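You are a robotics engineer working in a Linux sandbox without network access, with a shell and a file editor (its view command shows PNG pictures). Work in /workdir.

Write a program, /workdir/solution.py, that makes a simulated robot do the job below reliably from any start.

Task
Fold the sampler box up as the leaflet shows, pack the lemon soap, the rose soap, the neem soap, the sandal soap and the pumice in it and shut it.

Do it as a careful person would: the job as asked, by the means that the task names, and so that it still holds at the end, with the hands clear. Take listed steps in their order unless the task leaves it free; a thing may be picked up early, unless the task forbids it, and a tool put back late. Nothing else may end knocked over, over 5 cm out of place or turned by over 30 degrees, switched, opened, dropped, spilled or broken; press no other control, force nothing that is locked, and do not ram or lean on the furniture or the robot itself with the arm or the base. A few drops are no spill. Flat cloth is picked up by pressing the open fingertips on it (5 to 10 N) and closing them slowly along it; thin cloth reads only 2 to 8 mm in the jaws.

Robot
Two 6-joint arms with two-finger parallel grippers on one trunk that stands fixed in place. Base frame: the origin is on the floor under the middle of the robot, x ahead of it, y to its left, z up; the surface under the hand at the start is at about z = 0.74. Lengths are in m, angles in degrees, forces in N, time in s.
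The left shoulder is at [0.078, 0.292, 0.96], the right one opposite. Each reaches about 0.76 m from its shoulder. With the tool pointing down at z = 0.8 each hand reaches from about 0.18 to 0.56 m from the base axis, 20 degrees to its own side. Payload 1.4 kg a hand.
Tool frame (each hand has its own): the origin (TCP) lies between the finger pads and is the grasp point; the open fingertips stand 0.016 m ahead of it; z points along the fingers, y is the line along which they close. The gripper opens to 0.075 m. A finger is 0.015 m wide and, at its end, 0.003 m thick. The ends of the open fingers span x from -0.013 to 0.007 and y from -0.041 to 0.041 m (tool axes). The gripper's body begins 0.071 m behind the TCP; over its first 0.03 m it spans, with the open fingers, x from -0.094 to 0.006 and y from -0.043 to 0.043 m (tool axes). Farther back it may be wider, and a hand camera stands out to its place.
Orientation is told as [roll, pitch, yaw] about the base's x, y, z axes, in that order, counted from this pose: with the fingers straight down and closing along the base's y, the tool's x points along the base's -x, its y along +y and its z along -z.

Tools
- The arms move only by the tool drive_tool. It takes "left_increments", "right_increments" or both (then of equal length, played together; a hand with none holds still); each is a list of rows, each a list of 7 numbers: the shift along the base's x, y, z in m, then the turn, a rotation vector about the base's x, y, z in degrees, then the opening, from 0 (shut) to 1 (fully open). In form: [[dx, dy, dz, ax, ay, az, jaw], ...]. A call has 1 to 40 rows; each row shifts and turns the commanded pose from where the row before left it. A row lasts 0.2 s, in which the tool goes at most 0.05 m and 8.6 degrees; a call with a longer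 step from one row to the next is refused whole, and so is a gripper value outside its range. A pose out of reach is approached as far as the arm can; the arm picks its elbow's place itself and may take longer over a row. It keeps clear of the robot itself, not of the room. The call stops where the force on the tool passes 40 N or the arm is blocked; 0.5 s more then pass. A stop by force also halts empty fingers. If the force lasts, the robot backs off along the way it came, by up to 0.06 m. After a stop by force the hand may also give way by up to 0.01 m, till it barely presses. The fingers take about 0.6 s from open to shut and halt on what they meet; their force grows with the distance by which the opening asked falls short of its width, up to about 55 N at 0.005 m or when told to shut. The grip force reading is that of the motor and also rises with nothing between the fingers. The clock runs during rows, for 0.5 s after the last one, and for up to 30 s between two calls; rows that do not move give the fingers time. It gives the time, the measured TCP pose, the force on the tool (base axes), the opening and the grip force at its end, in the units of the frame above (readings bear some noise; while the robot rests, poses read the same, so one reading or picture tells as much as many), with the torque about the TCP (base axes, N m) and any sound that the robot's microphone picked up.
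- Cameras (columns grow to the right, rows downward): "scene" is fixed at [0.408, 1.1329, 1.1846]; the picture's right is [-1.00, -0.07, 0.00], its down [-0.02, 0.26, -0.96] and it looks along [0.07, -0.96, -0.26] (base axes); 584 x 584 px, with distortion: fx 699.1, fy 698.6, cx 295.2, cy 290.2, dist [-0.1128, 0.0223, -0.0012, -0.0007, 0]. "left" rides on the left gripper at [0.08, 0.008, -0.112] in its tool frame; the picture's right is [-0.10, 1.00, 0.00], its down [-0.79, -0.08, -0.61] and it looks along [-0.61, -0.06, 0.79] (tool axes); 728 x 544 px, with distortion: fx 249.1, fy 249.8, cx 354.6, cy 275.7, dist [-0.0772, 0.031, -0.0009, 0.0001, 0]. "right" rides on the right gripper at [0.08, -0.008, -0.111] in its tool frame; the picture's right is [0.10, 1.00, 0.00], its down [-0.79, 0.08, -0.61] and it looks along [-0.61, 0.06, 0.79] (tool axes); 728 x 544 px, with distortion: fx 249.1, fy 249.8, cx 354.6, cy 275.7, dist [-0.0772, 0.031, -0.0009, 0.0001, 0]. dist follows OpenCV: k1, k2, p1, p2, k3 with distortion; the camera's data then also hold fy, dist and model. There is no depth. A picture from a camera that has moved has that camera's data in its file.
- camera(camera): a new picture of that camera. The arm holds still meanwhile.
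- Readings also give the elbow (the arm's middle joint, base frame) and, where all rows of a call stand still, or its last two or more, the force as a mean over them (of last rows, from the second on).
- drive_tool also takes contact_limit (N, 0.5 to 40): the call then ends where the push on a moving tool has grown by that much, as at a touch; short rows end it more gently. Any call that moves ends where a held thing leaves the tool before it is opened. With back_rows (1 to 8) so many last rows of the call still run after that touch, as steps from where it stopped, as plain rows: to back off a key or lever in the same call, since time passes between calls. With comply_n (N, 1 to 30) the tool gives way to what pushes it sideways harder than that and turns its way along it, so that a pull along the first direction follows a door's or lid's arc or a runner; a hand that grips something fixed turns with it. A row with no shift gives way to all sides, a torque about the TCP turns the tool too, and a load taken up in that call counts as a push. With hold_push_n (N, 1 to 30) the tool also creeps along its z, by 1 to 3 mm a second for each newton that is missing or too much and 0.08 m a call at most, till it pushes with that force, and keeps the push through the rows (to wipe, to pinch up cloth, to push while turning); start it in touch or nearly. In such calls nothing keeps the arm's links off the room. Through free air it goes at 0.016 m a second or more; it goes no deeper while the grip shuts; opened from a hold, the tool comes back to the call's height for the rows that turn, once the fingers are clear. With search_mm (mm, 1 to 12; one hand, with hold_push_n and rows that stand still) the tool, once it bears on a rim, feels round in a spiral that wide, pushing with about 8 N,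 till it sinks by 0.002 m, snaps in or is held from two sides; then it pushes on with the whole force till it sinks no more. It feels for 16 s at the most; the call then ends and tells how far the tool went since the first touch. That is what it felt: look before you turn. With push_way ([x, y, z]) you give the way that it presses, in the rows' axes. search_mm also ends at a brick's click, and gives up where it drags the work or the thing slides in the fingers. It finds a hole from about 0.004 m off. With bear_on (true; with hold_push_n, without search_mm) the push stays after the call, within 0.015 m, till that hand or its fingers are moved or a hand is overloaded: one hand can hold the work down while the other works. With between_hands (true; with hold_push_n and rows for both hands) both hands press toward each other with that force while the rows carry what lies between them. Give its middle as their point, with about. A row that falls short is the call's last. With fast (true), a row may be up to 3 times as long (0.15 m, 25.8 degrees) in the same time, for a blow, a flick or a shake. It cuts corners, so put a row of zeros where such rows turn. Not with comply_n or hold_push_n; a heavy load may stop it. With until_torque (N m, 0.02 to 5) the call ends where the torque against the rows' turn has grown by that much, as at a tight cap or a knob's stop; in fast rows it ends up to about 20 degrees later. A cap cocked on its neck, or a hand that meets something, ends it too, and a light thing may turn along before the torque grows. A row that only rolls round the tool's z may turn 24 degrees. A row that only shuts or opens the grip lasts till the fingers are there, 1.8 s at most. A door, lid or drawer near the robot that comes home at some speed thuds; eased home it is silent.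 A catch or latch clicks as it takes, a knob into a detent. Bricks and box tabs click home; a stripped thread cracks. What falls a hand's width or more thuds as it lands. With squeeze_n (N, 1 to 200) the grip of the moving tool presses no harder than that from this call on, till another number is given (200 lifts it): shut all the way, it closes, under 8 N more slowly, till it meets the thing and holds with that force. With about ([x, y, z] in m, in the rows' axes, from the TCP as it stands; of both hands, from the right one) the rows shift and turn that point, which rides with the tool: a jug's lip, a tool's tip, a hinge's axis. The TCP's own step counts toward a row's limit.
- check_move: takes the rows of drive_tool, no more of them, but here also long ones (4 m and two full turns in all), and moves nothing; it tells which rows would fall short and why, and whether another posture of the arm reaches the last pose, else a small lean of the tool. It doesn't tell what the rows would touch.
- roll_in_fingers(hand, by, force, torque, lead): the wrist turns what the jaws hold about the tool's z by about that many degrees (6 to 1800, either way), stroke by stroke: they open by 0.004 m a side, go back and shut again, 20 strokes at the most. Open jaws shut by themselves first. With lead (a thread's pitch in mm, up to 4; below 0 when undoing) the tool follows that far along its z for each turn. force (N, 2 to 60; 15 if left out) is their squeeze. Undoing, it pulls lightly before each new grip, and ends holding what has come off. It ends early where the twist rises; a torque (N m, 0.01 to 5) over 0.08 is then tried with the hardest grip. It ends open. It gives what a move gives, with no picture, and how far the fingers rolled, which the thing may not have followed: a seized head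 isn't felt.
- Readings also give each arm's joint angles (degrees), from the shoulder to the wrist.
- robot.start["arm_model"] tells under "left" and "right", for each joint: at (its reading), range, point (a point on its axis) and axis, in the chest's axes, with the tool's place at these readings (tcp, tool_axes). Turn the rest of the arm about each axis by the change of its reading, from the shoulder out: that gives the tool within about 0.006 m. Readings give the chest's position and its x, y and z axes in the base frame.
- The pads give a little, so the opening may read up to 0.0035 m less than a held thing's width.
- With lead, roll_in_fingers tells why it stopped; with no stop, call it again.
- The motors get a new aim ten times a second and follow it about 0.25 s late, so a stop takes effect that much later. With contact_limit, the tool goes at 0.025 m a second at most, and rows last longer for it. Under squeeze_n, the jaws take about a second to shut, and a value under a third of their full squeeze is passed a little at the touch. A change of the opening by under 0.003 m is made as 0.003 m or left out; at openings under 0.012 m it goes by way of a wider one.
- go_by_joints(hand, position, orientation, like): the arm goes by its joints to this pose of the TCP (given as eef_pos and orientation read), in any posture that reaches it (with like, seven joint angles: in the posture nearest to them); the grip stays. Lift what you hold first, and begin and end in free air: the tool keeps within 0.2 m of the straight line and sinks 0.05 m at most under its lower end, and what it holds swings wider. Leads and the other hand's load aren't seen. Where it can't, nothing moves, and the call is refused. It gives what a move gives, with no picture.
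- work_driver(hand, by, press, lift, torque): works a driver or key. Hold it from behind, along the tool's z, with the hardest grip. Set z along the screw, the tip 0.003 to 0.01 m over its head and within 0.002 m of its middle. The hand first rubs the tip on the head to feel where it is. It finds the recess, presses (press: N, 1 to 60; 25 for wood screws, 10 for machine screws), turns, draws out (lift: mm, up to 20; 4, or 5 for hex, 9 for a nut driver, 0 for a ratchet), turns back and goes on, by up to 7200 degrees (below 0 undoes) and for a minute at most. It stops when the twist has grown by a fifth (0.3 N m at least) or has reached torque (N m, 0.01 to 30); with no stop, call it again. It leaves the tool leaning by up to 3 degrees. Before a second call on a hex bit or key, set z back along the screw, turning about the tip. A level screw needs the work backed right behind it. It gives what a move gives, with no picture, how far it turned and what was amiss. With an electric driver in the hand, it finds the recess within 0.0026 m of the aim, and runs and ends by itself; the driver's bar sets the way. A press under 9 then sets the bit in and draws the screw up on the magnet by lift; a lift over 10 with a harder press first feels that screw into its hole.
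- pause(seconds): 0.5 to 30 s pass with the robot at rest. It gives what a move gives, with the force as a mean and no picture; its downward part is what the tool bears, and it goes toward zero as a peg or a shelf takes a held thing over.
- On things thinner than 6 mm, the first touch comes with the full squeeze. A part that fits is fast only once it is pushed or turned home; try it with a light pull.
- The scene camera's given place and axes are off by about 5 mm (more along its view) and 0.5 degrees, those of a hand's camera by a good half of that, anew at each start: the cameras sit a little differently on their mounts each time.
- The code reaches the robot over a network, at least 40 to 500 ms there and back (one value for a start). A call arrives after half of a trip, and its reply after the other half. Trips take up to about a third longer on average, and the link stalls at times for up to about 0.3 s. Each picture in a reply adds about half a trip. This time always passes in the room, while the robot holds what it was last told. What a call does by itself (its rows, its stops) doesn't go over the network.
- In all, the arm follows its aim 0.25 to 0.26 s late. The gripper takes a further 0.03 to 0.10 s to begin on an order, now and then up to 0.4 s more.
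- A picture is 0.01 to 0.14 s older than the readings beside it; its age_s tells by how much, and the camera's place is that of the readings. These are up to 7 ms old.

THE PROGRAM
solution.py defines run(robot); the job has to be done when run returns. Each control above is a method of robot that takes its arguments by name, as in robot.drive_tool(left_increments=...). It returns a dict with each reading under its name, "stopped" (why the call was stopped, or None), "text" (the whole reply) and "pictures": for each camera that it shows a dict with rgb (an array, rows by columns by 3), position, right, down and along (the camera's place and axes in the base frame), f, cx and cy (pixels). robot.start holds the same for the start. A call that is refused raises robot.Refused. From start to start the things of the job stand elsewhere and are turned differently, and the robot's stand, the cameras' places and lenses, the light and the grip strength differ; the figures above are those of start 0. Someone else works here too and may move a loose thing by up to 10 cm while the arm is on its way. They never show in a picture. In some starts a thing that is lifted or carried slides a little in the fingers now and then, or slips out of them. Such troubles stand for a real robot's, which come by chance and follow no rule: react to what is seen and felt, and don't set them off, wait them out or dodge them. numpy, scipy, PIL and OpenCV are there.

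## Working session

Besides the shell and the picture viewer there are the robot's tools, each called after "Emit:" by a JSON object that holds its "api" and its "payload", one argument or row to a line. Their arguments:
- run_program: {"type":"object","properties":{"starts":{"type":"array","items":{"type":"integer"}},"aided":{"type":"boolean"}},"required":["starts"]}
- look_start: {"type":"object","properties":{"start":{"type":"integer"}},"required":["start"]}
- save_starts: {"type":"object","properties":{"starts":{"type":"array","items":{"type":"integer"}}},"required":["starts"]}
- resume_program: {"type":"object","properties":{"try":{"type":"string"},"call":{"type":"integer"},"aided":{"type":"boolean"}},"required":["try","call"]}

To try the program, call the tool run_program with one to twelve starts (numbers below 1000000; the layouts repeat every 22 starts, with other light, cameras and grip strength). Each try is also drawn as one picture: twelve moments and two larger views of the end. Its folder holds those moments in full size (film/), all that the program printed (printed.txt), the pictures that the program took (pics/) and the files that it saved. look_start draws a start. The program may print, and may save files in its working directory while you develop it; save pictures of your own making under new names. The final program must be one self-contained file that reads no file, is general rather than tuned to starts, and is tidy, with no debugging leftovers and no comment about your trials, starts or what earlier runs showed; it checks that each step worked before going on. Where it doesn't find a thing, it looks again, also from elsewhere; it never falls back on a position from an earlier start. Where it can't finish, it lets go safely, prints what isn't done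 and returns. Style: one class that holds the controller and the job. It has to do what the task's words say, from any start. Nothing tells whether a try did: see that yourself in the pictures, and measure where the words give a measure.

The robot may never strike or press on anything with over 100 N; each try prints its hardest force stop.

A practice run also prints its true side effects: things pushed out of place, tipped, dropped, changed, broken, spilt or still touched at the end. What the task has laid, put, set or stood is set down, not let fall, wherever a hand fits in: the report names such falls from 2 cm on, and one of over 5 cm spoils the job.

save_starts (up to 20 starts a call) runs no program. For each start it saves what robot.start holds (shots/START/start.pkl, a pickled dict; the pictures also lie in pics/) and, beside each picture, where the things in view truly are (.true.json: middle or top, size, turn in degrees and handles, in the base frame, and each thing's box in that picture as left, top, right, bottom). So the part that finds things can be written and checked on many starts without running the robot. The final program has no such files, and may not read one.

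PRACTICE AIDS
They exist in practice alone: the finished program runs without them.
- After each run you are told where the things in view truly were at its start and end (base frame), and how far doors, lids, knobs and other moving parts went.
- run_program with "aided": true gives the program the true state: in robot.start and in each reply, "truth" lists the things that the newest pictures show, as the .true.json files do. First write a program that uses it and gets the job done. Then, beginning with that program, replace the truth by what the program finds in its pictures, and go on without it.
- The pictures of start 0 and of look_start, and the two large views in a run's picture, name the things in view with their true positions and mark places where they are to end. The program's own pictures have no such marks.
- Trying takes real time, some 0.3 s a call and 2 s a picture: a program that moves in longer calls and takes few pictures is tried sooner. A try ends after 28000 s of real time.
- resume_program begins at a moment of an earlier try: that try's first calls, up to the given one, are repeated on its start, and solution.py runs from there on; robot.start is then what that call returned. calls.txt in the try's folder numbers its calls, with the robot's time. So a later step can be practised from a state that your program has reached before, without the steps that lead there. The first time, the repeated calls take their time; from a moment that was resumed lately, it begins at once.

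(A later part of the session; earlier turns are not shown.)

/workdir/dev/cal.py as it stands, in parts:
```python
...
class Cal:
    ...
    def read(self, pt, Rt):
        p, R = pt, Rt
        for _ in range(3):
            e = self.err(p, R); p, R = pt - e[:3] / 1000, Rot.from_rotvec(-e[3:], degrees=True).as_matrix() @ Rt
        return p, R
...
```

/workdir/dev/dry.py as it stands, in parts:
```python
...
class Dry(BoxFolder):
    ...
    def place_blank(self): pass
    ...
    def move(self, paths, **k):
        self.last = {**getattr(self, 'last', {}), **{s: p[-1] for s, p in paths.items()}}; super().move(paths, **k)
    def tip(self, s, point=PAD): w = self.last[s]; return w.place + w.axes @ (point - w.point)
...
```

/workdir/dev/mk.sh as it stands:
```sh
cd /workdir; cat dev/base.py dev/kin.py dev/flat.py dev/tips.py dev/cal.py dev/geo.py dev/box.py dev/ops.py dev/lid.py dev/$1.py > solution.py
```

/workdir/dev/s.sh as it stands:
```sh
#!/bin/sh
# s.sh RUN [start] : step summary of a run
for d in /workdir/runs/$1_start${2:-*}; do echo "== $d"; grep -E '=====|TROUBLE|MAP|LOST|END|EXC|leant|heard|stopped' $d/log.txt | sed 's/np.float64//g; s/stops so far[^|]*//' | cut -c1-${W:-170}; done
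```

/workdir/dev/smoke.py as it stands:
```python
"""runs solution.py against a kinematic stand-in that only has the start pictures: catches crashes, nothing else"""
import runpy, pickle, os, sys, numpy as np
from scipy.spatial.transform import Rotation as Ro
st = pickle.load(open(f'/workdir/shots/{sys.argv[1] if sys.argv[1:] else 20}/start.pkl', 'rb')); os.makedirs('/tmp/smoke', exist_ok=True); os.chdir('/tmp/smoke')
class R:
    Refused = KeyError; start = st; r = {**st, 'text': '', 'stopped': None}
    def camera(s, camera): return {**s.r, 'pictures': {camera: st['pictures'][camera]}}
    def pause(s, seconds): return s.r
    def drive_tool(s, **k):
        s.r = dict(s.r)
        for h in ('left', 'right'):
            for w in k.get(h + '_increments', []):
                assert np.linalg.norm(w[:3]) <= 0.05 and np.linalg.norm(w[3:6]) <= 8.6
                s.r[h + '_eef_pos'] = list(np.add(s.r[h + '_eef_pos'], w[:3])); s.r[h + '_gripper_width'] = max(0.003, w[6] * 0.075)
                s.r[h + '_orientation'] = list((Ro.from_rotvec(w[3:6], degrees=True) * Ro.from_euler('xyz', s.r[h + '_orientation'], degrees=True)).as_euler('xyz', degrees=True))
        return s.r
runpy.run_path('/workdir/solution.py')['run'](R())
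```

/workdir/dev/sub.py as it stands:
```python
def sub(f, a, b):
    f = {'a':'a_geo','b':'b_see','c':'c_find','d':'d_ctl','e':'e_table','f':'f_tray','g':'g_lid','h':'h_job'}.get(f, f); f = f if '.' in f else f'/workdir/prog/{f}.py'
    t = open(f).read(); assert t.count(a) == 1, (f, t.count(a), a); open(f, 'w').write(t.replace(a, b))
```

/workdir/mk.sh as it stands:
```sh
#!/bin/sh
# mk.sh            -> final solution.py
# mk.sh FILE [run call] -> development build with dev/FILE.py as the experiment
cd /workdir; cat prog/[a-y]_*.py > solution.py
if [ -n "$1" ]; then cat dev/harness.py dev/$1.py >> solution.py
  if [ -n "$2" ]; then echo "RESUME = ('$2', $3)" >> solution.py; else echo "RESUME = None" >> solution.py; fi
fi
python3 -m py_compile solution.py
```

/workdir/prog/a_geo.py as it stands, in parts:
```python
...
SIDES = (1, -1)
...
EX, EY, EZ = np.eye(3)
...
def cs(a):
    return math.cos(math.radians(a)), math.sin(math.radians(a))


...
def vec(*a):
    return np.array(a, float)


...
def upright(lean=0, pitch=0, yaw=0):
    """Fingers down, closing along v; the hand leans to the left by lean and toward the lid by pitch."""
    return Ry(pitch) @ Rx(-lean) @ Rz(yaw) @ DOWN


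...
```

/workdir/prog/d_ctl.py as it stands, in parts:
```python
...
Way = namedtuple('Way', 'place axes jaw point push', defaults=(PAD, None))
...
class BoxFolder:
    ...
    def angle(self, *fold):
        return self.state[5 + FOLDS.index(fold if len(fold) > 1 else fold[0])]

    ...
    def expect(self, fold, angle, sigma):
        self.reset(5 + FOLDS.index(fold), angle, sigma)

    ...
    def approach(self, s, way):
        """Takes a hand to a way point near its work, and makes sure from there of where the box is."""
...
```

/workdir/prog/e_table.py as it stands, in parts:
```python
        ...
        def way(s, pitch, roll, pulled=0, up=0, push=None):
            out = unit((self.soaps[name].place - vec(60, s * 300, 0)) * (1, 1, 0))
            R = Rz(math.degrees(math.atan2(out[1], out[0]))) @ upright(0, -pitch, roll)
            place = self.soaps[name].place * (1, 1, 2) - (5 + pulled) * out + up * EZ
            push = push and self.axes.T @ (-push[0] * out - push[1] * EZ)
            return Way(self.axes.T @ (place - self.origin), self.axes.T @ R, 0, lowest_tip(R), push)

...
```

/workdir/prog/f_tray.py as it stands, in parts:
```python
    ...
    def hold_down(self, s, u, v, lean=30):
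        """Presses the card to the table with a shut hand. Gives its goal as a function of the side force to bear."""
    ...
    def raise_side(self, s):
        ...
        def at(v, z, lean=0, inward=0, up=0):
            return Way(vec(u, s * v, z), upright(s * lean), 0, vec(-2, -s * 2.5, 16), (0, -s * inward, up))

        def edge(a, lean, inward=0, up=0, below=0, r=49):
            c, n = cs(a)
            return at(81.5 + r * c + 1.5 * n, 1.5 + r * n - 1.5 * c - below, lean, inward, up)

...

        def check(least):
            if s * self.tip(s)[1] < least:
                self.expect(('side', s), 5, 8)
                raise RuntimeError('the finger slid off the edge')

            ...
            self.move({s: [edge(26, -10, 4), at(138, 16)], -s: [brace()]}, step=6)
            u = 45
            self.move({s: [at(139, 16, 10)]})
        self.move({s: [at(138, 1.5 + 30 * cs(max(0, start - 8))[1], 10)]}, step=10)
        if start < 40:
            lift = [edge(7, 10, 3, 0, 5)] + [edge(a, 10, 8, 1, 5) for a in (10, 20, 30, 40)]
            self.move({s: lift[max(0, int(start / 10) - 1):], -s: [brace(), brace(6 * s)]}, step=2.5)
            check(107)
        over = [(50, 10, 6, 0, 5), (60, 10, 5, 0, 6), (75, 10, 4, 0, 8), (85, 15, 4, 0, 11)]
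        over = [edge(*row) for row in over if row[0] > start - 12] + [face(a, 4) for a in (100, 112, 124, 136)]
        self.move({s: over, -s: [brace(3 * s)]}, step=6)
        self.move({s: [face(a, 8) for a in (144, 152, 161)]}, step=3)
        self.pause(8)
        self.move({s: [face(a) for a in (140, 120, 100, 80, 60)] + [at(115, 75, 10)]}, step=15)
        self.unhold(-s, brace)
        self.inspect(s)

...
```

Emit:
{"api": "run_program", "payload": {
  "starts": [7,10,12],
  "aided": true
}}

```text
start 7: the program ran to its end; ended at 136 s after 73 calls; force stops 0; side effects: none; picture: runs/082_start7/film.png
truly, at the start (base frame, m): sampler box middle [0.395, -0.022, 0.741], turned -103.0 degrees; lemon soap middle [0.366, 0.201, 0.749], turned -100.0 degrees; sampler box inside top [0.397, -0.022, 0.743], turned -103.0 degrees; rose soap middle [0.594, -0.285, 0.749], turned -19.0 degrees; neem soap middle [0.275, 0.199, 0.749], turned -76.0 degrees; sandal soap middle [0.308, -0.264, 0.749], turned -116.0 degrees; pumice middle [0.59, 0.183, 0.749], turned -101.0 degrees; sampler box right front ear middle [0.283, -0.104, 0.741], turned to -0.0 degrees (shut 90.0, open 0.0); sampler box right side middle [0.371, -0.125, 0.741], turned to -0.0 degrees (shut 90.0, open 0.0); sampler box left front ear middle [0.332, 0.102, 0.741], turned to -0.0 degrees (shut 90.0, open 0.0); sampler box front wall middle [0.308, -0.001, 0.741], turned to -0.0 degrees (shut 90.0, open 0.0); sampler box left side middle [0.42, 0.082, 0.741], turned to -0.0 degrees (shut 90.0, open 0.0); sampler box wall top middle [0.281, 0.005, 0.741], turned to -0.0 degrees (shut 90.0, open 0.0); sampler box inner wall middle [0.254, 0.012, 0.741], turned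 to 0.0 degrees (shut 90.0, open 0.0); sampler box right back ear middle [0.457, -0.145, 0.741], turned to 0.0 degrees (shut 90.0, open 0.0); sampler box back wall middle [0.482, -0.042, 0.741], turned to -0.0 degrees (shut 90.0, open 0.0)
truly, at the end (base frame, m): sampler box middle [0.358, -0.072, 0.742], turned -93.0 degrees; lemon soap middle [0.366, 0.201, 0.749], turned -100.0 degrees; sampler box inside top [0.36, -0.073, 0.743], turned -93.0 degrees; rose soap middle [0.594, -0.285, 0.749], turned -19.0 degrees; neem soap middle [0.275, 0.199, 0.749], turned -76.0 degrees; sandal soap middle [0.308, -0.264, 0.749], turned -116.0 degrees; pumice middle [0.59, 0.183, 0.749], turned -101.0 degrees; sampler box right side middle [0.352, -0.178, 0.742], turned to 0.4 degrees (shut 90.0, open 0.0); sampler box right front ear middle [0.262, -0.173, 0.742], turned to 0.0 degrees (shut 90.0, open 0.0); sampler box left side middle [0.364, 0.033, 0.746], turned to 10.9 degrees (shut 90.0, open 0.0); sampler box left front ear middle [0.274, 0.038, 0.746], turned to 0.0 degrees (shut 90.0, open 0.0); sampler box front wall middle [0.269, -0.067, 0.742], turned to 0.0 degrees (shut 90.0, open 0.0); sampler box right back ear middle [0.441, -0.183, 0.742], turned to 0.0 degrees (shut 90.0, open 0.0); sampler box left back ear middle [0.453, 0.028, 0.746], turned to 0.2 degrees (shut 90.0, open 0.0); sampler box wall top middle [0.241, -0.066, 0.742], turned to -0.0 degrees (shut 90.0, open 0.0); sampler box inner wall middle [0.214, -0.064, 0.742], turned to -0.0 degrees (shut 90.0, open 0.0)
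truly, parts that move: sampler box right front ear turns from 90 (shut) to 0 (open) degrees: -0 at the start, -0 to -0 on the way, 0 at the end; sampler box right side turns from 90 (shut) to 0 (open) degrees: -0 at the start, -0 to 15.8 on the way, 0.4 at the end; sampler box left front ear turns from 90 (shut) to 0 (open) degrees: -0 at the start, -0 to -0 on the way, 0 at the end; sampler box front wall turns from 90 (shut) to 0 (open) degrees: -0 at the start, -0 to -0 on the way, 0 at the end; sampler box left side turns from 90 (shut) to 0 (open) degrees: -0 at the start, -0 to 32.6 on the way, 10.9 at the end; sampler box wall top turns from 90 (shut) to 0 (open) degrees: -0 at the start, -0 to -0 on the way, -0 at the end; sampler box inner wall turns from 90 (shut) to 0 (open) degrees: 0 at the start, 0 to 0 on the way, -0 at the end; sampler box right back ear turns from 90 (shut) to 0 (open) degrees: 0 at the start, 0 to 0 on the way, 0 at the end

start 10: the program ran to its end; ended at 127 s after 73 calls; force stops 0; side effects: none; picture: runs/082_start10/film.png
truly, at the start (base frame, m): sampler box middle [0.379, 0.016, 0.741], turned -103.0 degrees; lemon soap middle [0.287, 0.25, 0.749], turned 61.0 degrees; sampler box inside top [0.381, 0.015, 0.743], turned -103.0 degrees; rose soap middle [0.273, -0.173, 0.749], turned -158.0 degrees; neem soap middle [0.361, 0.209, 0.749], turned -17.0 degrees; sandal soap middle [0.453, -0.177, 0.749], turned 165.0 degrees; pumice middle [0.465, 0.211, 0.749], turned -132.0 degrees; sampler box right side middle [0.356, -0.088, 0.741], turned to -0.0 degrees (shut 90.0, open 0.0); sampler box right front ear middle [0.268, -0.068, 0.741], turned to -0.0 degrees (shut 90.0, open 0.0);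 sampler box left front ear middle [0.314, 0.139, 0.741], turned to -0.0 degrees (shut 90.0, open 0.0); sampler box left side middle [0.402, 0.119, 0.741], turned to -0.0 degrees (shut 90.0, open 0.0); sampler box right back ear middle [0.442, -0.107, 0.741], turned to 0.0 degrees (shut 90.0, open 0.0); sampler box front wall middle [0.292, 0.035, 0.741], turned to -0.0 degrees (shut 90.0, open 0.0); sampler box wall top middle [0.265, 0.041, 0.741], turned to -0.0 degrees (shut 90.0, open 0.0); sampler box inner wall middle [0.238, 0.047, 0.741], turned to -0.0 degrees (shut 90.0, open 0.0); sampler box back wall middle [0.466, -0.004, 0.741], turned to -0.0 degrees (shut 90.0, open 0.0)
truly, at the end (base frame, m): sampler box middle [0.367, 0.016, 0.742], turned -95.0 degrees; lemon soap middle [0.287, 0.25, 0.749], turned 61.0 degrees; sampler box inside top [0.369, 0.016, 0.743], turned -95.0 degrees; rose soap middle [0.273, -0.173, 0.749], turned -158.0 degrees; neem soap middle [0.361, 0.209, 0.749], turned -17.0 degrees; sandal soap middle [0.453, -0.177, 0.749], turned 165.0 degrees; pumice middle [0.465, 0.211, 0.749], turned -132.0 degrees; sampler box right side middle [0.359, -0.089, 0.742], turned to 0.4 degrees (shut 90.0, open 0.0); sampler box right front ear middle [0.269, -0.082, 0.742], turned to 0.0 degrees (shut 90.0, open 0.0); sampler box left side middle [0.376, 0.122, 0.746], turned to 10.2 degrees (shut 90.0, open 0.0); sampler box left front ear middle [0.286, 0.129, 0.746], turned to 0.0 degrees (shut 90.0, open 0.0); sampler box front wall middle [0.278, 0.024, 0.742], turned to 0.0 degrees (shut 90.0, open 0.0); sampler box right back ear middle [0.447, -0.096, 0.742], turned to 0.0 degrees (shut 90.0, open 0.0); sampler box wall top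 middle [0.251, 0.026, 0.742], turned to -0.0 degrees (shut 90.0, open 0.0); sampler box left back ear middle [0.464, 0.115, 0.746], turned to 0.1 degrees (shut 90.0, open 0.0); sampler box inner wall middle [0.223, 0.028, 0.742], turned to -0.0 degrees (shut 90.0, open 0.0)
truly, parts that move: sampler box right side turns from 90 (shut) to 0 (open) degrees: -0 at the start, -0 to 15.9 on the way, 0.4 at the end; sampler box right front ear turns from 90 (shut) to 0 (open) degrees: -0 at the start, -0 to -0 on the way, 0 at the end; sampler box left front ear turns from 90 (shut) to 0 (open) degrees: -0 at the start, -0 to -0 on the way, 0 at the end; sampler box left side turns from 90 (shut) to 0 (open) degrees: -0 at the start, -0 to 30.5 on the way, 10.2 at the end; sampler box right back ear turns from 90 (shut) to 0 (open) degrees: 0 at the start, 0 to 0 on the way, 0 at the end; sampler box front wall turns from 90 (shut) to 0 (open) degrees: -0 at the start, -0 to -0 on the way, 0 at the end; sampler box wall top turns from 90 (shut) to 0 (open) degrees: -0 at the start, -0 to -0 on the way, -0 at the end; sampler box inner wall turns from 90 (shut) to 0 (open) degrees: -0 at the start, -0 to -0 on the way, -0 at the end

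start 12: the program ran to its end; ended at 143 s after 73 calls; force stops 0; side effects: none; picture: runs/082_start12/film.png
truly, at the start (base frame, m): sampler box middle [0.403, -0.018, 0.741], turned -102.0 degrees; lemon soap middle [0.341, 0.193, 0.749], turned 100.0 degrees; sampler box inside top [0.405, -0.018, 0.743], turned -102.0 degrees; rose soap middle [0.663, -0.262, 0.749], turned 171.0 degrees; neem soap middle [0.545, 0.215, 0.749], turned 34.0 degrees; sandal soap middle [0.393, -0.246, 0.749], turned 97.0 degrees; pumice middle [0.464, 0.2, 0.749], turned -48.0 degrees; red tray middle [0.402, -0.48, 0.754], turned -90.0 degrees; bristle head middle [0.565, -0.425, 0.758], turned -90.0 degrees; drip dish middle [0.575, -0.53, 0.756], turned -90.0 degrees; sampler box right front ear middle [0.293, -0.103, 0.741], turned to -0.0 degrees (shut 90.0, open 0.0); sampler box left front ear middle [0.336, 0.105, 0.741], turned to -0.0 degrees (shut 90.0, open 0.0); sampler box right side middle [0.382, -0.121, 0.741], turned to -0.0 degrees (shut 90.0, open 0.0)
truly, at the end (base frame, m): sampler box middle [0.378, -0.049, 0.742], turned -93.0 degrees; lemon soap middle [0.341, 0.193, 0.749], turned 100.0 degrees; sampler box inside top [0.38, -0.049, 0.743], turned -93.0 degrees; rose soap middle [0.663, -0.262, 0.749], turned 171.0 degrees; neem soap middle [0.545, 0.215, 0.749], turned 34.0 degrees; sandal soap middle [0.393, -0.246, 0.749], turned 97.0 degrees; pumice middle [0.464, 0.2, 0.749], turned -48.0 degrees; sampler box right side middle [0.372, -0.155, 0.742], turned to 0.4 degrees (shut 90.0, open 0.0); sampler box right front ear middle [0.281, -0.15, 0.742], turned to 0.0 degrees (shut 90.0, open 0.0); sampler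 box left side middle [0.384, 0.056, 0.746], turned to 10.8 degrees (shut 90.0, open 0.0); sampler box left front ear middle [0.294, 0.061, 0.746], turned to 0.0 degrees (shut 90.0, open 0.0); sampler box right back ear middle [0.46, -0.16, 0.742], turned to 0.1 degrees (shut 90.0, open 0.0); sampler box front wall middle [0.289, -0.044, 0.742], turned to 0.0 degrees (shut 90.0, open 0.0); sampler box left back ear middle [0.473, 0.051, 0.746], turned to 0.2 degrees (shut 90.0, open 0.0); sampler box wall top middle [0.261, -0.042, 0.742], turned to -0.0 degrees (shut 90.0, open 0.0); sampler box back wall middle [0.467, -0.055, 0.742], turned to 0.0 degrees (shut 90.0, open 0.0)
truly, parts that move: sampler box right front ear turns from 90 (shut) to 0 (open) degrees: -0 at the start, -0 to -0 on the way, 0 at the end; sampler box left front ear turns from 90 (shut) to 0 (open) degrees: -0 at the start, -0 to -0 on the way, 0 at the end; sampler box right side turns from 90 (shut) to 0 (open) degrees: -0 at the start, -0 to 15.5 on the way, 0.4 at the end; sampler box left side turns from 90 (shut) to 0 (open) degrees: -0 at the start, -0 to 31.8 on the way, 10.8 at the end; sampler box inner wall turns from 90 (shut) to 0 (open) degrees: -0 at the start, -0 to -0 on the way, -0 at the end; sampler box wall top turns from 90 (shut) to 0 (open) degrees: -0 at the start, -0 to -0 on the way, -0 at the end; sampler box front wall turns from 90 (shut) to 0 (open) degrees: -0 at the start, -0 to -0 on the way, 0 at the end; sampler box left back ear turns from 90 (shut) to 0 (open) degrees: 0 at the start, 0 to 0.2 on the way, 0.2 at the end
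```

```bash
cd /workdir && for s in 7 10 12; do echo == $s; grep -hE 'RES|ERR|EXC' runs/082_start$s/log.txt | cut -c1-220; done
```

```text
== 7
#53 t94 RESULT pad 4 13 z0.0 F[11.  5.] | 2.7 0.7 10 | 6.4 1.0 11 | 10.0 0.9 11 | 14.8 1.0 8 | 18.7 1.1 9 | 22.8 1.0 9 | 27.3 0.9 10 | 32.6 1.2 11
#54 t97 REST 10.9
#70 t129 RESULT back 0 16 z-1.1 F[-15.   2.] | 5.6 -0.9 -11 | 8.5 -0.6 -11 | 12.9 -0.7 -11 | 15.8 -0.1 -12 | 0.4 21.8 0
#71 t132 REST 0.4
== 10
#53 t86 RESULT pad 4 13 z0.2 F[9. 5.] | 1.4 1.2 9 | 5.3 1.2 10 | 9.2 1.2 10 | 12.5 1.4 9 | 15.8 1.2 10 | 21.4 1.0 11 | 26.0 1.2 10 | 30.5 1.1 10
#54 t89 REST 10.2
#70 t120 RESULT back 0 16 z-1.2 F[-10.   3.] | 5.5 -0.8 -12 | 9.3 -0.6 -11 | 12.6 -0.8 -11 | 15.9 -0.3 -10 | 0.4 23.2 -1
#71 t124 REST 0.4
== 12
#53 t98 RESULT pad 4 13 z0.5 F[9. 7.] | 1.6 1.4 10 | 5.4 1.7 9 | 8.8 1.7 10 | 12.5 1.8 9 | 16.1 1.7 10 | 21.6 1.8 9 | 25.8 1.6 11 | 31.8 2.0 9
#54 t101 REST 10.8
#70 t135 RESULT back 0 16 z-0.9 F[-12.   5.] | 4.6 -0.3 -13 | 9.4 -0.8 -13 | 12.3 -0.1 -12 | 15.5 -0.3 -13 | 0.4 21.6 0
#71 t138 REST 0.4
```

```bash
cd /workdir && python3 - <<'E'
src=open('prog/f_tray.py').read()
a=src.index("        def check(least)"); b=src.index("        over = [(50")
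src=src[:a]+'''        def by_pad(way):
            return way._replace(place=way.place - 75 * EX, axes=upright(s * 5), jaw=75, point=vec(-2, s * 37.5, 16))

        def follow(path, force, step):
            self.move({s: path, -s: [brace(force * s)]}, step=step)
            if s * (path[-1].place - self.tip(s, path[-1].point))[1] > 14:
                self.expect(('side', s), 5, 8)
                raise RuntimeError('the finger slid off the edge')

        self.place_blank()
        brace, start = self.hold_down(-s, -30, 28, 35), self.angle('side', s)
        self.approach(s, by_pad(at(140, 35)) if start < 7 else at(141, 35 + 49 * cs(start)[1]))
        self.expect(('side', s), 90, 32)
        for end in SIDES:
            self.expect(('ear', s, end), -15, 14)
        if start < 7:
            self.move({s: [by_pad(at(136, 20)), by_pad(at(136, 5))]})
            self.move({s: [by_pad(at(*row)) for row in ((134, -1), (130.5, -1, 0, 2, -7), (130.5, -1, 0, 13, -7))],
                       -s: [brace(), brace(), brace(9 * s)]}, step=3)
            follow([by_pad(edge(a, 0, 13 - max(0, a - 20) / 5)) for a in (4, 12, 20, 28, 36)], 9, 1.3)
            self.move({s: [by_pad(way) for way in (edge(34, 0, 2), at(130, 20), at(139, 16), at(141, 35))] + [at(141, 35, 10)],
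                       -s: [brace()]}, step=8)
        self.move({s: [at(138, 1.5 + 30 * cs(max(0, start - 8))[1], 10)]}, step=10)
        if start < 40:
            self.move({s: [edge(max(7, start), 10, 3, 0, 5)], -s: [brace()]}, step=4)
            follow([edge(a, 10, 8, 1, 5) for a in (10, 20, 30, 40) if a > start], 6, 2.5)
'''+src[b:]
src=src.replace("return Way(vec(u, s * v, z), upright(s * lean), 0,","return Way(vec(45, s * v, z), upright(s * lean), 0,")
open('prog/f_tray.py','w').write(src)
E
sh mk.sh x2 && python3 dev/smoke.py >/dev/null 2>&1; grep -c EXC /tmp/smoke/log.txt; python3 dev/dry.py 360,-70,0,tray 370,70,0,tray
```

```text
0
['360', '-70', '0', 'tray'] robot 248 s, cpu 3 s
  raise_side         arms 19@31:f/f
  fold_ear           arms 40@33:J5/cam
['370', '70', '0', 'tray'] robot 250 s, cpu 3 s
  raise_side         arms 19@31:f/f
  fold_ear           arms 42@33:cam/J5
```

```bash
cd /workdir && python3 - <<'E'
exec(open('dev/sub.py').read())
sub('f','''        def by_pad(way):
            return way._replace(place=way.place - 75 * EX, axes=upright(s * 5), jaw=75, point=vec(-2, s * 37.5, 16))
''','''        def by_pad(way, jaw=75):
            return Way(way.place - 75 * EX, upright(s * 5), jaw, vec(-2, s * jaw / 2, 16), way.push)
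''')
sub('f','''            follow([by_pad(edge(a, 0, 13 - max(0, a - 20) / 5)) for a in (4, 12, 20, 28, 36)], 9, 1.3)
            self.move({s: [by_pad(way) for way in (edge(34, 0, 2), at(130, 20), at(139, 16), at(141, 35))] + [at(141, 35, 10)],
                       -s: [brace()]}, step=8)
''','''            rows = (4, 13, 75), (12, 13, 75), (20, 13, 75), (28, 12, 66), (35, 10, 57)
            follow([by_pad(edge(a, 0, force), jaw) for a, force, jaw in rows], 9, 1.4)
            away = [by_pad(way, 57) for way in (edge(33, 0, 2), at(130, 20), at(139, 18), at(141, 35))]
            self.move({s: away + [at(141, 35, 10)], -s: [brace()]}, step=8)
''')
E
sh mk.sh x2 && python3 dev/smoke.py >/dev/null 2>&1; grep -c EXC /tmp/smoke/log.txt; python3 dev/dry.py 360,-70,0,tray
```

```text
0
['360', '-70', '0', 'tray'] robot 246 s, cpu 2 s
  raise_side         arms 26@32:f/f
  fold_ear           arms 40@33:J5/cam
```

Emit:
{"api": "run_program", "payload": {
  "starts": [7,10,21,12],
  "aided": true
}}

```text
start 7: the program ran to its end; ended at 617 s after 279 calls; force stops 0; side effects: none; picture: runs/083_start7/film.png
truly, at the start (base frame, m): sampler box middle [0.395, -0.022, 0.741], turned -103.0 degrees; lemon soap middle [0.366, 0.201, 0.749], turned -100.0 degrees; sampler box inside top [0.397, -0.022, 0.743], turned -103.0 degrees; rose soap middle [0.594, -0.285, 0.749], turned -19.0 degrees; neem soap middle [0.275, 0.199, 0.749], turned -76.0 degrees; sandal soap middle [0.308, -0.264, 0.749], turned -116.0 degrees; pumice middle [0.59, 0.183, 0.749], turned -101.0 degrees; sampler box right front ear middle [0.283, -0.104, 0.741], turned to -0.0 degrees (shut 90.0, open 0.0); sampler box right side middle [0.371, -0.125, 0.741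], turned to -0.0 degrees (shut 90.0, open 0.0); sampler box left front ear middle [0.332, 0.102, 0.741], turned to -0.0 degrees (shut 90.0, open 0.0); sampler box front wall middle [0.308, -0.001, 0.741], turned to -0.0 degrees (shut 90.0, open 0.0); sampler box left side middle [0.42, 0.082, 0.741], turned to -0.0 degrees (shut 90.0, open 0.0); sampler box wall top middle [0.281, 0.005, 0.741], turned to -0.0 degrees (shut 90.0, open 0.0); sampler box inner wall middle [0.254, 0.012, 0.741], turned to 0.0 degrees (shut 90.0, open 0.0); sampler box right back ear middle [0.457, -0.145, 0.741], turned to 0.0 degrees (shut 90.0, open 0.0); sampler box back wall middle [0.482, -0.042, 0.741], turned to -0.0 degrees (shut 90.0, open 0.0)
truly, at the end (base frame, m): sampler box middle [0.382, -0.069, 0.742], turned -91.0 degrees; lemon soap middle [0.366, 0.201, 0.749], turned -100.0 degrees; sampler box inside top [0.384, -0.069, 0.743], turned -91.0 degrees; rose soap middle [0.594, -0.285, 0.749], turned -19.0 degrees; neem soap middle [0.275, 0.199, 0.749], turned -76.0 degrees; sandal soap middle [0.308, -0.264, 0.749], turned -116.0 degrees; pumice middle [0.59, 0.183, 0.749], turned -101.0 degrees; red tray middle [0.352, -0.53, 0.754], turned -90.0 degrees; sampler box right front ear middle [0.292, -0.142, 0.766], turned to 16.0 degrees (shut 90.0, open 0.0); sampler box right side middle [0.382, -0.151, 0.766], turned to 90.4 degrees (shut 90.0, open 0.0); sampler box left side middle [0.383, 0.015, 0.766], turned to 84.1 degrees (shut 90.0, open 0.0); sampler box left front ear middle [0.323, -0.014, 0.769], turned to 92.7 degrees (shut 90.0, open 0.0); bristle head middle [0.515, -0.475, 0.758], turned -90.0 degrees; sampler box left back ear middle [0.443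, -0.013, 0.769], turned to 92.4 degrees (shut 90.0, open 0.0); sampler box right back ear middle [0.444, -0.124, 0.766], turned to 88.5 degrees (shut 90.0, open 0.0); sampler box front wall middle [0.293, -0.069, 0.742], turned to 0.1 degrees (shut 90.0, open 0.0)
truly, parts that move: sampler box right front ear turns from 90 (shut) to 0 (open) degrees: -0 at the start, -59.5 to 35.7 on the way, 16 at the end; sampler box right side turns from 90 (shut) to 0 (open) degrees: -0 at the start, -0 to 154.9 on the way, 90.4 at the end; sampler box left front ear turns from 90 (shut) to 0 (open) degrees: -0 at the start, -58.5 to 157.4 on the way, 92.7 at the end; sampler box front wall turns from 90 (shut) to 0 (open) degrees: -0 at the start, -0.3 to 1.6 on the way, 0.1 at the end; sampler box left side turns from 90 (shut) to 0 (open) degrees: -0 at the start, -0 to 154.7 on the way, 84.1 at the end; sampler box wall top turns from 90 (shut) to 0 (open) degrees: -0 at the start, -0 to 10.6 on the way, 1 at the end; sampler box inner wall turns from 90 (shut) to 0 (open) degrees: 0 at the start, -0.1 to 11.4 on the way, 1.1 at the end; sampler box right back ear turns from 90 (shut) to 0 (open) degrees: 0 at the start, -57.5 to 152.6 on the way, 88.5 at the end
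Trouble while trying to fold the left side up: the finger slid off the edge
Trouble while trying to fold the right side up: the finger slid off the edge
Trouble while trying to crease the front wall: stopped in row 8 (right hand): the held thing left the tool; the commanded pose is now the measured one
Not done: I could not crease the front wall, nor what comes after that.

start 10: the program ran to its end; ended at 494 s after 232 calls; force stops 0; side effects: none; picture: runs/083_start10/film.png
truly, at the start (base frame, m): sampler box middle [0.379, 0.016, 0.741], turned -103.0 degrees; lemon soap middle [0.287, 0.25, 0.749], turned 61.0 degrees; sampler box inside top [0.381, 0.015, 0.743], turned -103.0 degrees; rose soap middle [0.273, -0.173, 0.749], turned -158.0 degrees; neem soap middle [0.361, 0.209, 0.749], turned -17.0 degrees; sandal soap middle [0.453, -0.177, 0.749], turned 165.0 degrees; pumice middle [0.465, 0.211, 0.749], turned -132.0 degrees; sampler box right side middle [0.356, -0.088, 0.741], turned to -0.0 degrees (shut 90.0, open 0.0); sampler box right front ear middle [0.268, -0.068, 0.741], turned to -0.0 degrees (shut 90.0, open 0.0); sampler box left front ear middle [0.314, 0.139, 0.741], turned to -0.0 degrees (shut 90.0, open 0.0); sampler box left side middle [0.402, 0.119, 0.741], turned to -0.0 degrees (shut 90.0, open 0.0); sampler box right back ear middle [0.442, -0.107, 0.741], turned to 0.0 degrees (shut 90.0, open 0.0); sampler box front wall middle [0.292, 0.035, 0.741], turned to -0.0 degrees (shut 90.0, open 0.0); sampler box wall top middle [0.265, 0.041, 0.741], turned to -0.0 degrees (shut 90.0, open 0.0); sampler box inner wall middle [0.238, 0.047, 0.741], turned to -0.0 degrees (shut 90.0, open 0.0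); sampler box back wall middle [0.466, -0.004, 0.741], turned to -0.0 degrees (shut 90.0, open 0.0)
truly, at the end (base frame, m): sampler box middle [0.403, 0.027, 0.742], turned -89.0 degrees; lemon soap middle [0.287, 0.25, 0.749], turned 61.0 degrees; sampler box inside top [0.405, 0.027, 0.743], turned -89.0 degrees; rose soap middle [0.273, -0.173, 0.749], turned -158.0 degrees; neem soap middle [0.361, 0.209, 0.749], turned -17.0 degrees; sandal soap middle [0.453, -0.177, 0.749], turned 165.0 degrees; pumice middle [0.465, 0.211, 0.749], turned -132.0 degrees; sampler box wall top middle [0.341, 0.026, 0.791], turned to 80.7 degrees (shut 90.0, open 0.0); sampler box right side middle [0.404, -0.055, 0.766], turned to 90.0 degrees (shut 90.0, open 0.0); sampler box inner wall middle [0.345, 0.026, 0.767], turned to 98.3 degrees (shut 90.0, open 0.0); sampler box right front ear middle [0.342, -0.026, 0.766], turned to 89.6 degrees (shut 90.0, open 0.0); sampler box front wall middle [0.338, 0.026, 0.766], turned to 89.5 degrees (shut 90.0, open 0.0); sampler box right back ear middle [0.465, -0.027, 0.766], turned to 88.8 degrees (shut 90.0, open 0.0); sampler box left front ear middle [0.341, 0.078, 0.766], turned to 89.6 degrees (shut 90.0, open 0.0); sampler box left back ear middle [0.463, 0.081, 0.766], turned to 90.4 degrees (shut 90.0, open 0.0); sampler box left side middle [0.402, 0.108, 0.766], turned to 90.1 degrees (shut 90.0, open 0.0)
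truly, parts that move: sampler box right side turns from 90 (shut) to 0 (open) degrees: -0 at the start, -0 to 154.7 on the way, 90 at the end; sampler box right front ear turns from 90 (shut) to 0 (open) degrees: -0 at the start, -58.7 to 157.2 on the way, 89.6 at the end; sampler box left front ear turns from 90 (shut) to 0 (open) degrees: -0 at the start, -34 to 155 on the way, 89.6 at the end; sampler box left side turns from 90 (shut) to 0 (open) degrees: -0 at the start, -0 to 148.1 on the way, 90.1 at the end; sampler box right back ear turns from 90 (shut) to 0 (open) degrees: 0 at the start, -58.7 to 152.4 on the way, 88.8 at the end; sampler box front wall turns from 90 (shut) to 0 (open) degrees: -0 at the start, -0 to 90.6 on the way, 89.5 at the end; sampler box wall top turns from 90 (shut) to 0 (open) degrees: -0 at the start, -0 to 97.1 on the way, 80.7 at the end; sampler box inner wall turns from 90 (shut) to 0 (open) degrees: -0 at the start, -0 to 109.5 on the way, 98.3 at the end
Trouble while trying to fold the left side up: the finger slid off the edge
Trouble while trying to fold the right side up: the finger slid off the edge

start 21: the program ran to its end; ended at 633 s after 294 calls; force stops 0; side effects: none; picture: runs/083_start21/film.png
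truly, at the start (base frame, m): sampler box middle [0.466, -0.124, 0.741], turned -121.0 degrees; lemon soap middle [0.419, 0.082, 0.749], turned 40.0 degrees; sampler box inside top [0.467, -0.125, 0.743], turned -121.0 degrees; rose soap middle [0.522, -0.41, 0.749], turned 44.0 degrees; neem soap middle [0.542, 0.071, 0.749], turned 70.0 degrees; sandal soap middle [0.424, -0.34, 0.749], turned -32.0 degrees; pumice middle [0.62, 0.054, 0.749], turned 37.0 degrees; sampler box right side middle [0.411, -0.215, 0.741], turned to -0.0 degrees (shut 90.0, open 0.0); sampler box right front ear middle [0.334, -0.168, 0.741], turned to -0.0 degrees (shut 90.0, open 0.0); sampler box inner wall middle [0.342, -0.049, 0.741], turned to -0.0 degrees (shut 90.0, open 0.0); sampler box right back ear middle [0.487, -0.261, 0.741], turned to 0.0 degrees (shut 90.0, open 0.0); sampler box left front ear middle [0.443, 0.014, 0.741], turned to -0.0 degrees (shut 90.0, open 0.0); sampler box wall top middle [0.366, -0.063, 0.741], turned to -0.0 degrees (shut 90.0, open 0.0); sampler box front wall middle [0.389, -0.078, 0.741], turned to -0.0 degrees (shut 90.0, open 0.0); sampler box back wall middle [0.542, -0.17, 0.741], turned to -0.0 degrees (shut 90.0, open 0.0); sampler box right lid wing middle [0.567, -0.297, 0.741], turned to 0.0 degrees (shut 90.0, open 0.0)
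truly, at the end (base frame, m): sampler box middle [0.416, -0.03, 0.742], turned -92.0 degrees; lemon soap middle [0.422, 0.157, 0.749], turned 0.0 degrees; sampler box inside top [0.418, -0.03, 0.743], turned -92.0 degrees; rose soap middle [0.522, -0.41, 0.749], turned 44.0 degrees; neem soap middle [0.5, 0.16, 0.749], turned 90.0 degrees; sandal soap middle [0.424, -0.34, 0.749], turned -32.0 degrees; pumice middle [0.353, 0.151, 0.749], turned 59.0 degrees; sampler box wall top middle [0.355, -0.028, 0.791], turned to 80.5 degrees (shut 90.0, open 0.0); sampler box left side middle [0.419, 0.051, 0.766], turned to 90.2 degrees (shut 90.0, open 0.0); sampler box inner wall middle [0.359, -0.028, 0.767], turned to 98.5 degrees (shut 90.0, open 0.0); sampler box front wall middle [0.352, -0.028, 0.766], turned to 89.5 degrees (shut 90.0, open 0.0); sampler box left back ear middle [0.48, 0.022, 0.766], turned to 88.6 degrees (shut 90.0, open 0.0); sampler box right back ear middle [0.48, -0.085, 0.765], turned to 82.2 degrees (shut 90.0, open 0.0); sampler box right side middle [0.414, -0.111, 0.766], turned to 91.4 degrees (shut 90.0, open 0.0); sampler box back wall middle [0.506, -0.032, 0.741], turned to -0.0 degrees (shut 90.0, open 0.0); sampler box lid middle [0.59, -0.035, 0.741], turned to 0.0 degrees (shut 90.0, open 0.0)
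truly, parts that move: sampler box right side turns from 90 (shut) to 0 (open) degrees: -0 at the start, -0 to 154.5 on the way, 91.4 at the end; sampler box right front ear turns from 90 (shut) to 0 (open) degrees: -0 at the start, -57.2 to 156.4 on the way, 89.6 at the end; sampler box inner wall turns from 90 (shut) to 0 (open) degrees: -0 at the start, -0.7 to 111.2 on the way, 98.5 at the end; sampler box right back ear turns from 90 (shut) to 0 (open) degrees: 0 at the start, -57.1 to 153.1 on the way, 82.2 at the end; sampler box left front ear turns from 90 (shut) to 0 (open) degrees: -0 at the start, -50 to 155.9 on the way, 89.6 at the end; sampler box wall top turns from 90 (shut) to 0 (open) degrees: -0 at the start, -1 to 97.5 on the way, 80.5 at the end; sampler box front wall turns from 90 (shut) to 0 (open) degrees: -0 at the start, -0.7 to 90.7 on the way, 89.5 at the end; sampler box back wall turns from 90 (shut) to 0 (open) degrees: -0 at the start, -0.7 to 0.3 on the way, -0 at the end
Trouble while trying to fold the left side up: the finger slid off the edge
Trouble while trying to fold the right side up: the finger slid off the edge

start 12: the program ran to its end; ended at 684 s after 299 calls; force stops 0; side effects: none; picture: runs/083_start12/film.png
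truly, at the start (base frame, m): sampler box middle [0.403, -0.018, 0.741], turned -102.0 degrees; lemon soap middle [0.341, 0.193, 0.749], turned 100.0 degrees; sampler box inside top [0.405, -0.018, 0.743], turned -102.0 degrees; rose soap middle [0.663, -0.262, 0.749], turned 171.0 degrees; neem soap middle [0.545, 0.215, 0.749], turned 34.0 degrees; sandal soap middle [0.393, -0.246, 0.749], turned 97.0 degrees; pumice middle [0.464, 0.2, 0.749], turned -48.0 degrees; red tray middle [0.402, -0.48, 0.754], turned -90.0 degrees; bristle head middle [0.565, -0.425, 0.758], turned -90.0 degrees; drip dish middle [0.575, -0.53, 0.756], turned -90.0 degrees; sampler box right front ear middle [0.293, -0.103, 0.741], turned to -0.0 degrees (shut 90.0, open 0.0); sampler box left front ear middle [0.336, 0.105, 0.741], turned to -0.0 degrees (shut 90.0, open 0.0); sampler box right side middle [0.382, -0.121, 0.741], turned to -0.0 degrees (shut 90.0, open 0.0)
truly, at the end (base frame, m): sampler box middle [0.388, -0.042, 0.742], turned -90.0 degrees; lemon soap middle [0.341, 0.193, 0.749], turned 100.0 degrees; sampler box inside top [0.389, -0.042, 0.743], turned -90.0 degrees; rose soap middle [0.663, -0.262, 0.749], turned 171.0 degrees; neem soap middle [0.545, 0.215, 0.749], turned 34.0 degrees; sandal soap middle [0.393, -0.246, 0.749], turned 97.0 degrees; pumice middle [0.464, 0.2, 0.749], turned -48.0 degrees; red tray middle [0.402, -0.48, 0.754], turned -90.0 degrees; sampler box right front ear middle [0.298, -0.116, 0.766], turned to 13.2 degrees (shut 90.0, open 0.0); sampler box right side middle [0.388, -0.123, 0.766], turned to 90.8 degrees (shut 90.0, open 0.0); sampler box left side middle [0.388, 0.043, 0.766], turned to 82.5 degrees (shut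 90.0, open 0.0); sampler box left front ear middle [0.327, 0.014, 0.77], turned to 91.7 degrees (shut 90.0, open 0.0); sampler box left back ear middle [0.448, 0.016, 0.769], turned to 91.7 degrees (shut 90.0, open 0.0); sampler box right back ear middle [0.448, -0.096, 0.766], turned to 91.4 degrees (shut 90.0, open 0.0); sampler box wall top middle [0.271, -0.042, 0.742], turned to -1.4 degrees (shut 90.0, open 0.0); sampler box front wall middle [0.298, -0.042, 0.742], turned to -0.0 degrees (shut 90.0, open 0.0)
truly, parts that move: sampler box right front ear turns from 90 (shut) to 0 (open) degrees: -0 at the start, -60.6 to 16.7 on the way, 13.2 at the end; sampler box left front ear turns from 90 (shut) to 0 (open) degrees: -0 at the start, -41.9 to 155.7 on the way, 91.7 at the end; sampler box right side turns from 90 (shut) to 0 (open) degrees: -0 at the start, -0 to 155.2 on the way, 90.8 at the end; sampler box left side turns from 90 (shut) to 0 (open) degrees: -0 at the start, -0 to 150.1 on the way, 82.5 at the end; sampler box inner wall turns from 90 (shut) to 0 (open) degrees: -0 at the start, -0.1 to 1.1 on the way, 1.1 at the end; sampler box wall top turns from 90 (shut) to 0 (open) degrees: -0 at the start, -1.6 to -0 on the way, -1.4 at the end; sampler box front wall turns from 90 (shut) to 0 (open) degrees: -0 at the start, -0.2 to 2.5 on the way, -0 at the end; sampler box left back ear turns from 90 (shut) to 0 (open) degrees: 0 at the start, -41.9 to 156 on the way, 91.7 at the end
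Trouble while trying to fold the left side up: the finger slid off the edge
Trouble while trying to fold the right side up: the finger slid off the edge
Trouble while trying to fold a left ear in: the box is not to be seen
Not done: I could not crease the front wall, nor what comes after that.
```

```bash
cd /workdir && W=200 dev/s.sh 083
```

```text
== /workdir/runs/083_start10
#0 t0 ===== find the box [379,16,-13 e+21,-16,+13.0]
#27 t33 MAP near 208 left 354 y 25.0 [358, 398, 378] [] 5
#27 t33 ===== fold the left side up [379,16,-13 e-4,+3,+0.6]
#46 t81 TROUBLE RuntimeError('the finger slid off the edge')
#54 t95 ===== fold the left side up [368,16,-5 e-4,+3,+0.5] sl7 fl0
#72 t142 ===== fold the right side up [368,17,-5 e-3,+2,+0.2] sl88 fl-16 bl-16
#81 t164 TROUBLE RuntimeError('the finger slid off the edge')
#89 t178 ===== fold the right side up [368,17,-5 e-3,+2,+0.3] sl88 fl-16 bl-16 sr8
#108 t227 ===== fold a left ear in [369,16,-5 e-5,+2,+0.7] sl88 fl-16 bl-16 sr91 fr-30 br-30
#126 t265 ===== fold a left ear in [369,17,-5 e-5,+0,+0.4] sl88 fl-16 bl91 sr91 fr-30 br-30
#145 t309 ===== fold a right ear in [365,7,-1 e-4,+2,+0.2] sl81 fl92 bl90 sr91 fr-30 br-30
#175 t369 ===== fold a right ear in [364,22,-1 e-4,+2,+0.7] sl81 fl92 bl90 sr91 fr-30 br89
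#196 t414 ===== crease the front wall [361,32,-5 e-3,+1,+0.7] sl81 fl92 bl90 sr84 fr93 br89
#208 t444 ===== lock the front wall [401,27,0 e-2,+0,-0.0] F21 sl88(81) fl91 bl90 sr84 fr92 br89
#227 t485 lock_front:43 r@-62,-35,11 w9.3 F-0,-2,16 [403,27,1] F90 T81 I99 sl90 fl90 bl90 sr90 fr90 !heard: click, click
#232 t494 END [403,27,1 e-3,+1,-0.3]
== /workdir/runs/083_start12
#0 t0 ===== find the box [403,-18,-12 e-3,+18,+12.0]
#27 t40 MAP near 261 left 304 y -45.0 [(367.94786930960925), 398, 378] [] 5
#27 t40 ===== fold the left side up [403,-18,-12 e-2,+3,+0.3]
#46 t92 TROUBLE RuntimeError('the finger slid off the edge')
#54 t108 ===== fold the left side up [378,-47,-3 e-1,+3,-0.4] sl8 fl0(5)
#73 t159 ===== fold the right side up [378,-46,-4 e-1,+2,+0.4] sl89 fl-20 bl-20
#82 t183 TROUBLE RuntimeError('the finger slid off the edge')
#96 t214 ===== fold the right side up [378,-48,-4 e-1,+2,+0.6] F0 sl89 fl-20 bl-20 sr7 fr0(4)
#123 t281 ===== fold a left ear in [378,-48,-3 e-0,+1,-0.2] sl89 fl-20 bl-20 sr92 fr-33 br-30~
#133 t302 approach:4<hold_down:4 LOOK right LOST 151/219 s1 0.3s [371,-44,-1 e-0,+0,+0.4] F0 sl88 fl-20 bl-20~ sr90 fr-33 br-30
#133 t302 TROUBLE RuntimeError('the box is not to be seen')
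#145 t325 ===== fold a left ear in [371,-44,-1 e-0,+1,+0.4] F0 sl88 fl-20 bl-20 sr90 fr-33 br-30~
#173 t388 ===== fold a left ear in [371,-44,-1 e-0,+0,+0.3] F0 sl89 fl-20 bl92 sr90 fr-33 br-30
#200 t450 ===== fold a right ear in [368,-53,3 e+1,+1,-0.3] sl82 fl92 bl92 sr90 fr-33 br-30
#228 t514 ===== fold a right ear in [368,-53,3 e+1,+2,+0.0] sl82 fl92 bl92 sr92 fr-33 br92
#255 t578 ===== crease the front wall [373,-25,-7 e+1,+1,+0.2] sl82 fl92 bl92 sr92 fr13(173) br92
#277 t630 ===== crease the front wall [385,-42,0 e+2,+1,+0.0] sl82 fl92 bl92 sr90 fr13(173) br91
#299 t683 END [388,-42,0 e+1,+1,-0.0] sl82 fl92 bl92 sr91 fr13(173) br91
== /workdir/runs/083_start21
#0 t0 ===== find the box [466,-124,-31 e-66,+124,+31.0]
#27 t37 MAP near 316 left 197 y -35.0 [385, (418.04284459054406), (392.04284459054406)] ['lemon soap', 'neem soap', 'pumice'] 5
#27 t37 ===== make room [466,-124,-31 e+3,-2,+0.0]
#39 t61 ===== make room [466,-124,-31 e+3,-2,+0.0]
#50 t78 ===== make room [466,-124,-31 e+3,-2,+0.0]
#61 t96 ===== fold the left side up [466,-124,-31 e+3,-2,+0.0]
#90 t164 TROUBLE RuntimeError('the finger slid off the edge')
#98 t180 ===== fold the left side up [390,-36,-2 e+4,-1,+0.6] sl7 fl0(6)
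#117 t227 ===== fold the right side up [391,-35,-2 e+4,-2,+0.5] sl90 fl-24 bl-24
#126 t251 TROUBLE RuntimeError('the finger slid off the edge')
#134 t266 ===== fold the right side up [390,-37,-2 e+4,-2,+0.8] sl90 fl-24 bl-24 sr8 fr0 br0~
#152 t314 ===== fold a left ear in [390,-37,-2 e+4,-2,+0.9] sl90 fl-24 bl-24 sr91 fr-27 br-27
#170 t353 ===== fold a left ear in [391,-37,-2 e+3,-3,+0.2] sl90 fl-24 bl89 sr90 fr-27 br-27
#192 t404 ===== fold a left ear in [399,-61,6 e+3,-3,+0.3] sl90 fl18 bl89 sr90 fr-27 br-27
#220 t462 ===== fold a right ear in [379,-46,4 e+4,-4,-0.2] sl84 fl92 bl89 sr90 fr-27 br-27
#239 t505 ===== fold a right ear in [376,-45,4 e+4,-2,+0.4] sl84 fl74(93) bl89 sr91 fr-27 br88
#258 t551 ===== crease the front wall [372,-36,0 e+4,-3,+0.6] sl84 fl75(93) bl89 sr84 fr92 br88
#270 t580 ===== lock the front wall [416,-32,-1 e+5,-2,+0.6] F13 sl84 fl75 bl89 sr91(85) fr91 br88
#289 t622 lock_front:43 l@-59,38,10 w9.3 F-1,1,15 [416,-30,-2] F90 T81 I100 sl90 fl90 sr90 fr90 br88 !heard: click, click
#294 t632 END [416,-30,-2 e+6,-2,+0.8]
== /workdir/runs/083_start7
#0 t0 ===== find the box [395,-22,-13 e+5,+22,+13.0]
#27 t36 MAP near 216 left 259 y -65.0 [358, 398, 378] [] 5
#27 t36 ===== fold the left side up [395,-22,-13 e+4,+7,+0.3]
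#46 t88 TROUBLE RuntimeError('the finger slid off the edge')
#54 t104 ===== fold the left side up [360,-67,-3 e+5,+6,+1.1] sl6
#77 t169 ===== fold the right side up [360,-67,-3 e+5,+6,+0.9] sl91 fl-30 bl-30
#86 t193 TROUBLE RuntimeError('the finger slid off the edge')
#100 t221 ===== fold the right side up [360,-68,-3 e+5,+6,+1.1] F0 sl91 fl-30 bl-30 sr7 fr0
#127 t285 ===== fold a left ear in [360,-68,-3 e+5,+6,+1.2] sl91 fl-30 bl-30 sr92 fr-32 br-31~
#155 t344 ===== fold a left ear in [361,-68,-3 e+5,+5,+0.7] sl92 fl-30 bl93 sr92 fr-32 br-31
#182 t404 ===== fold a right ear in [356,-80,2 e+6,+6,+0.7] sl84 fl93 bl93 sr92 fr-32 br-31
#210 t466 ===== fold a right ear in [356,-80,2 e+6,+6,+0.8] sl84 fl93 bl93 sr92 fr-32 br89
#237 t526 ===== crease the front wall [361,-54,-7 e+6,+5,+0.8] sl84 fl93 bl92 sr92 fr15(177) br89
#244 t541 crease_front:5 r@-36,-77,60 w0.0 F1,1,-1 [371,-63,-3] fl93 bl92 sr84 fr16 br89 !stopped in row 8 (right hand): the held thing left the tool; the commanded pose is now the measured one
#244 t541 TROUBLE RuntimeError('stopped in row 8 (right hand): the held thing left the tool; the commanded pose is now the measured one')
#256 t564 ===== crease the front wall [371,-63,-3 e+5,+5,+0.5] sl84 fl93 bl92 sr84 fr16(180?) br89
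#279 t617 END [382,-69,-1 e+7,+5,+1.1] sl84 fl93 bl92 sr90(85) fr16(180?) br88
```

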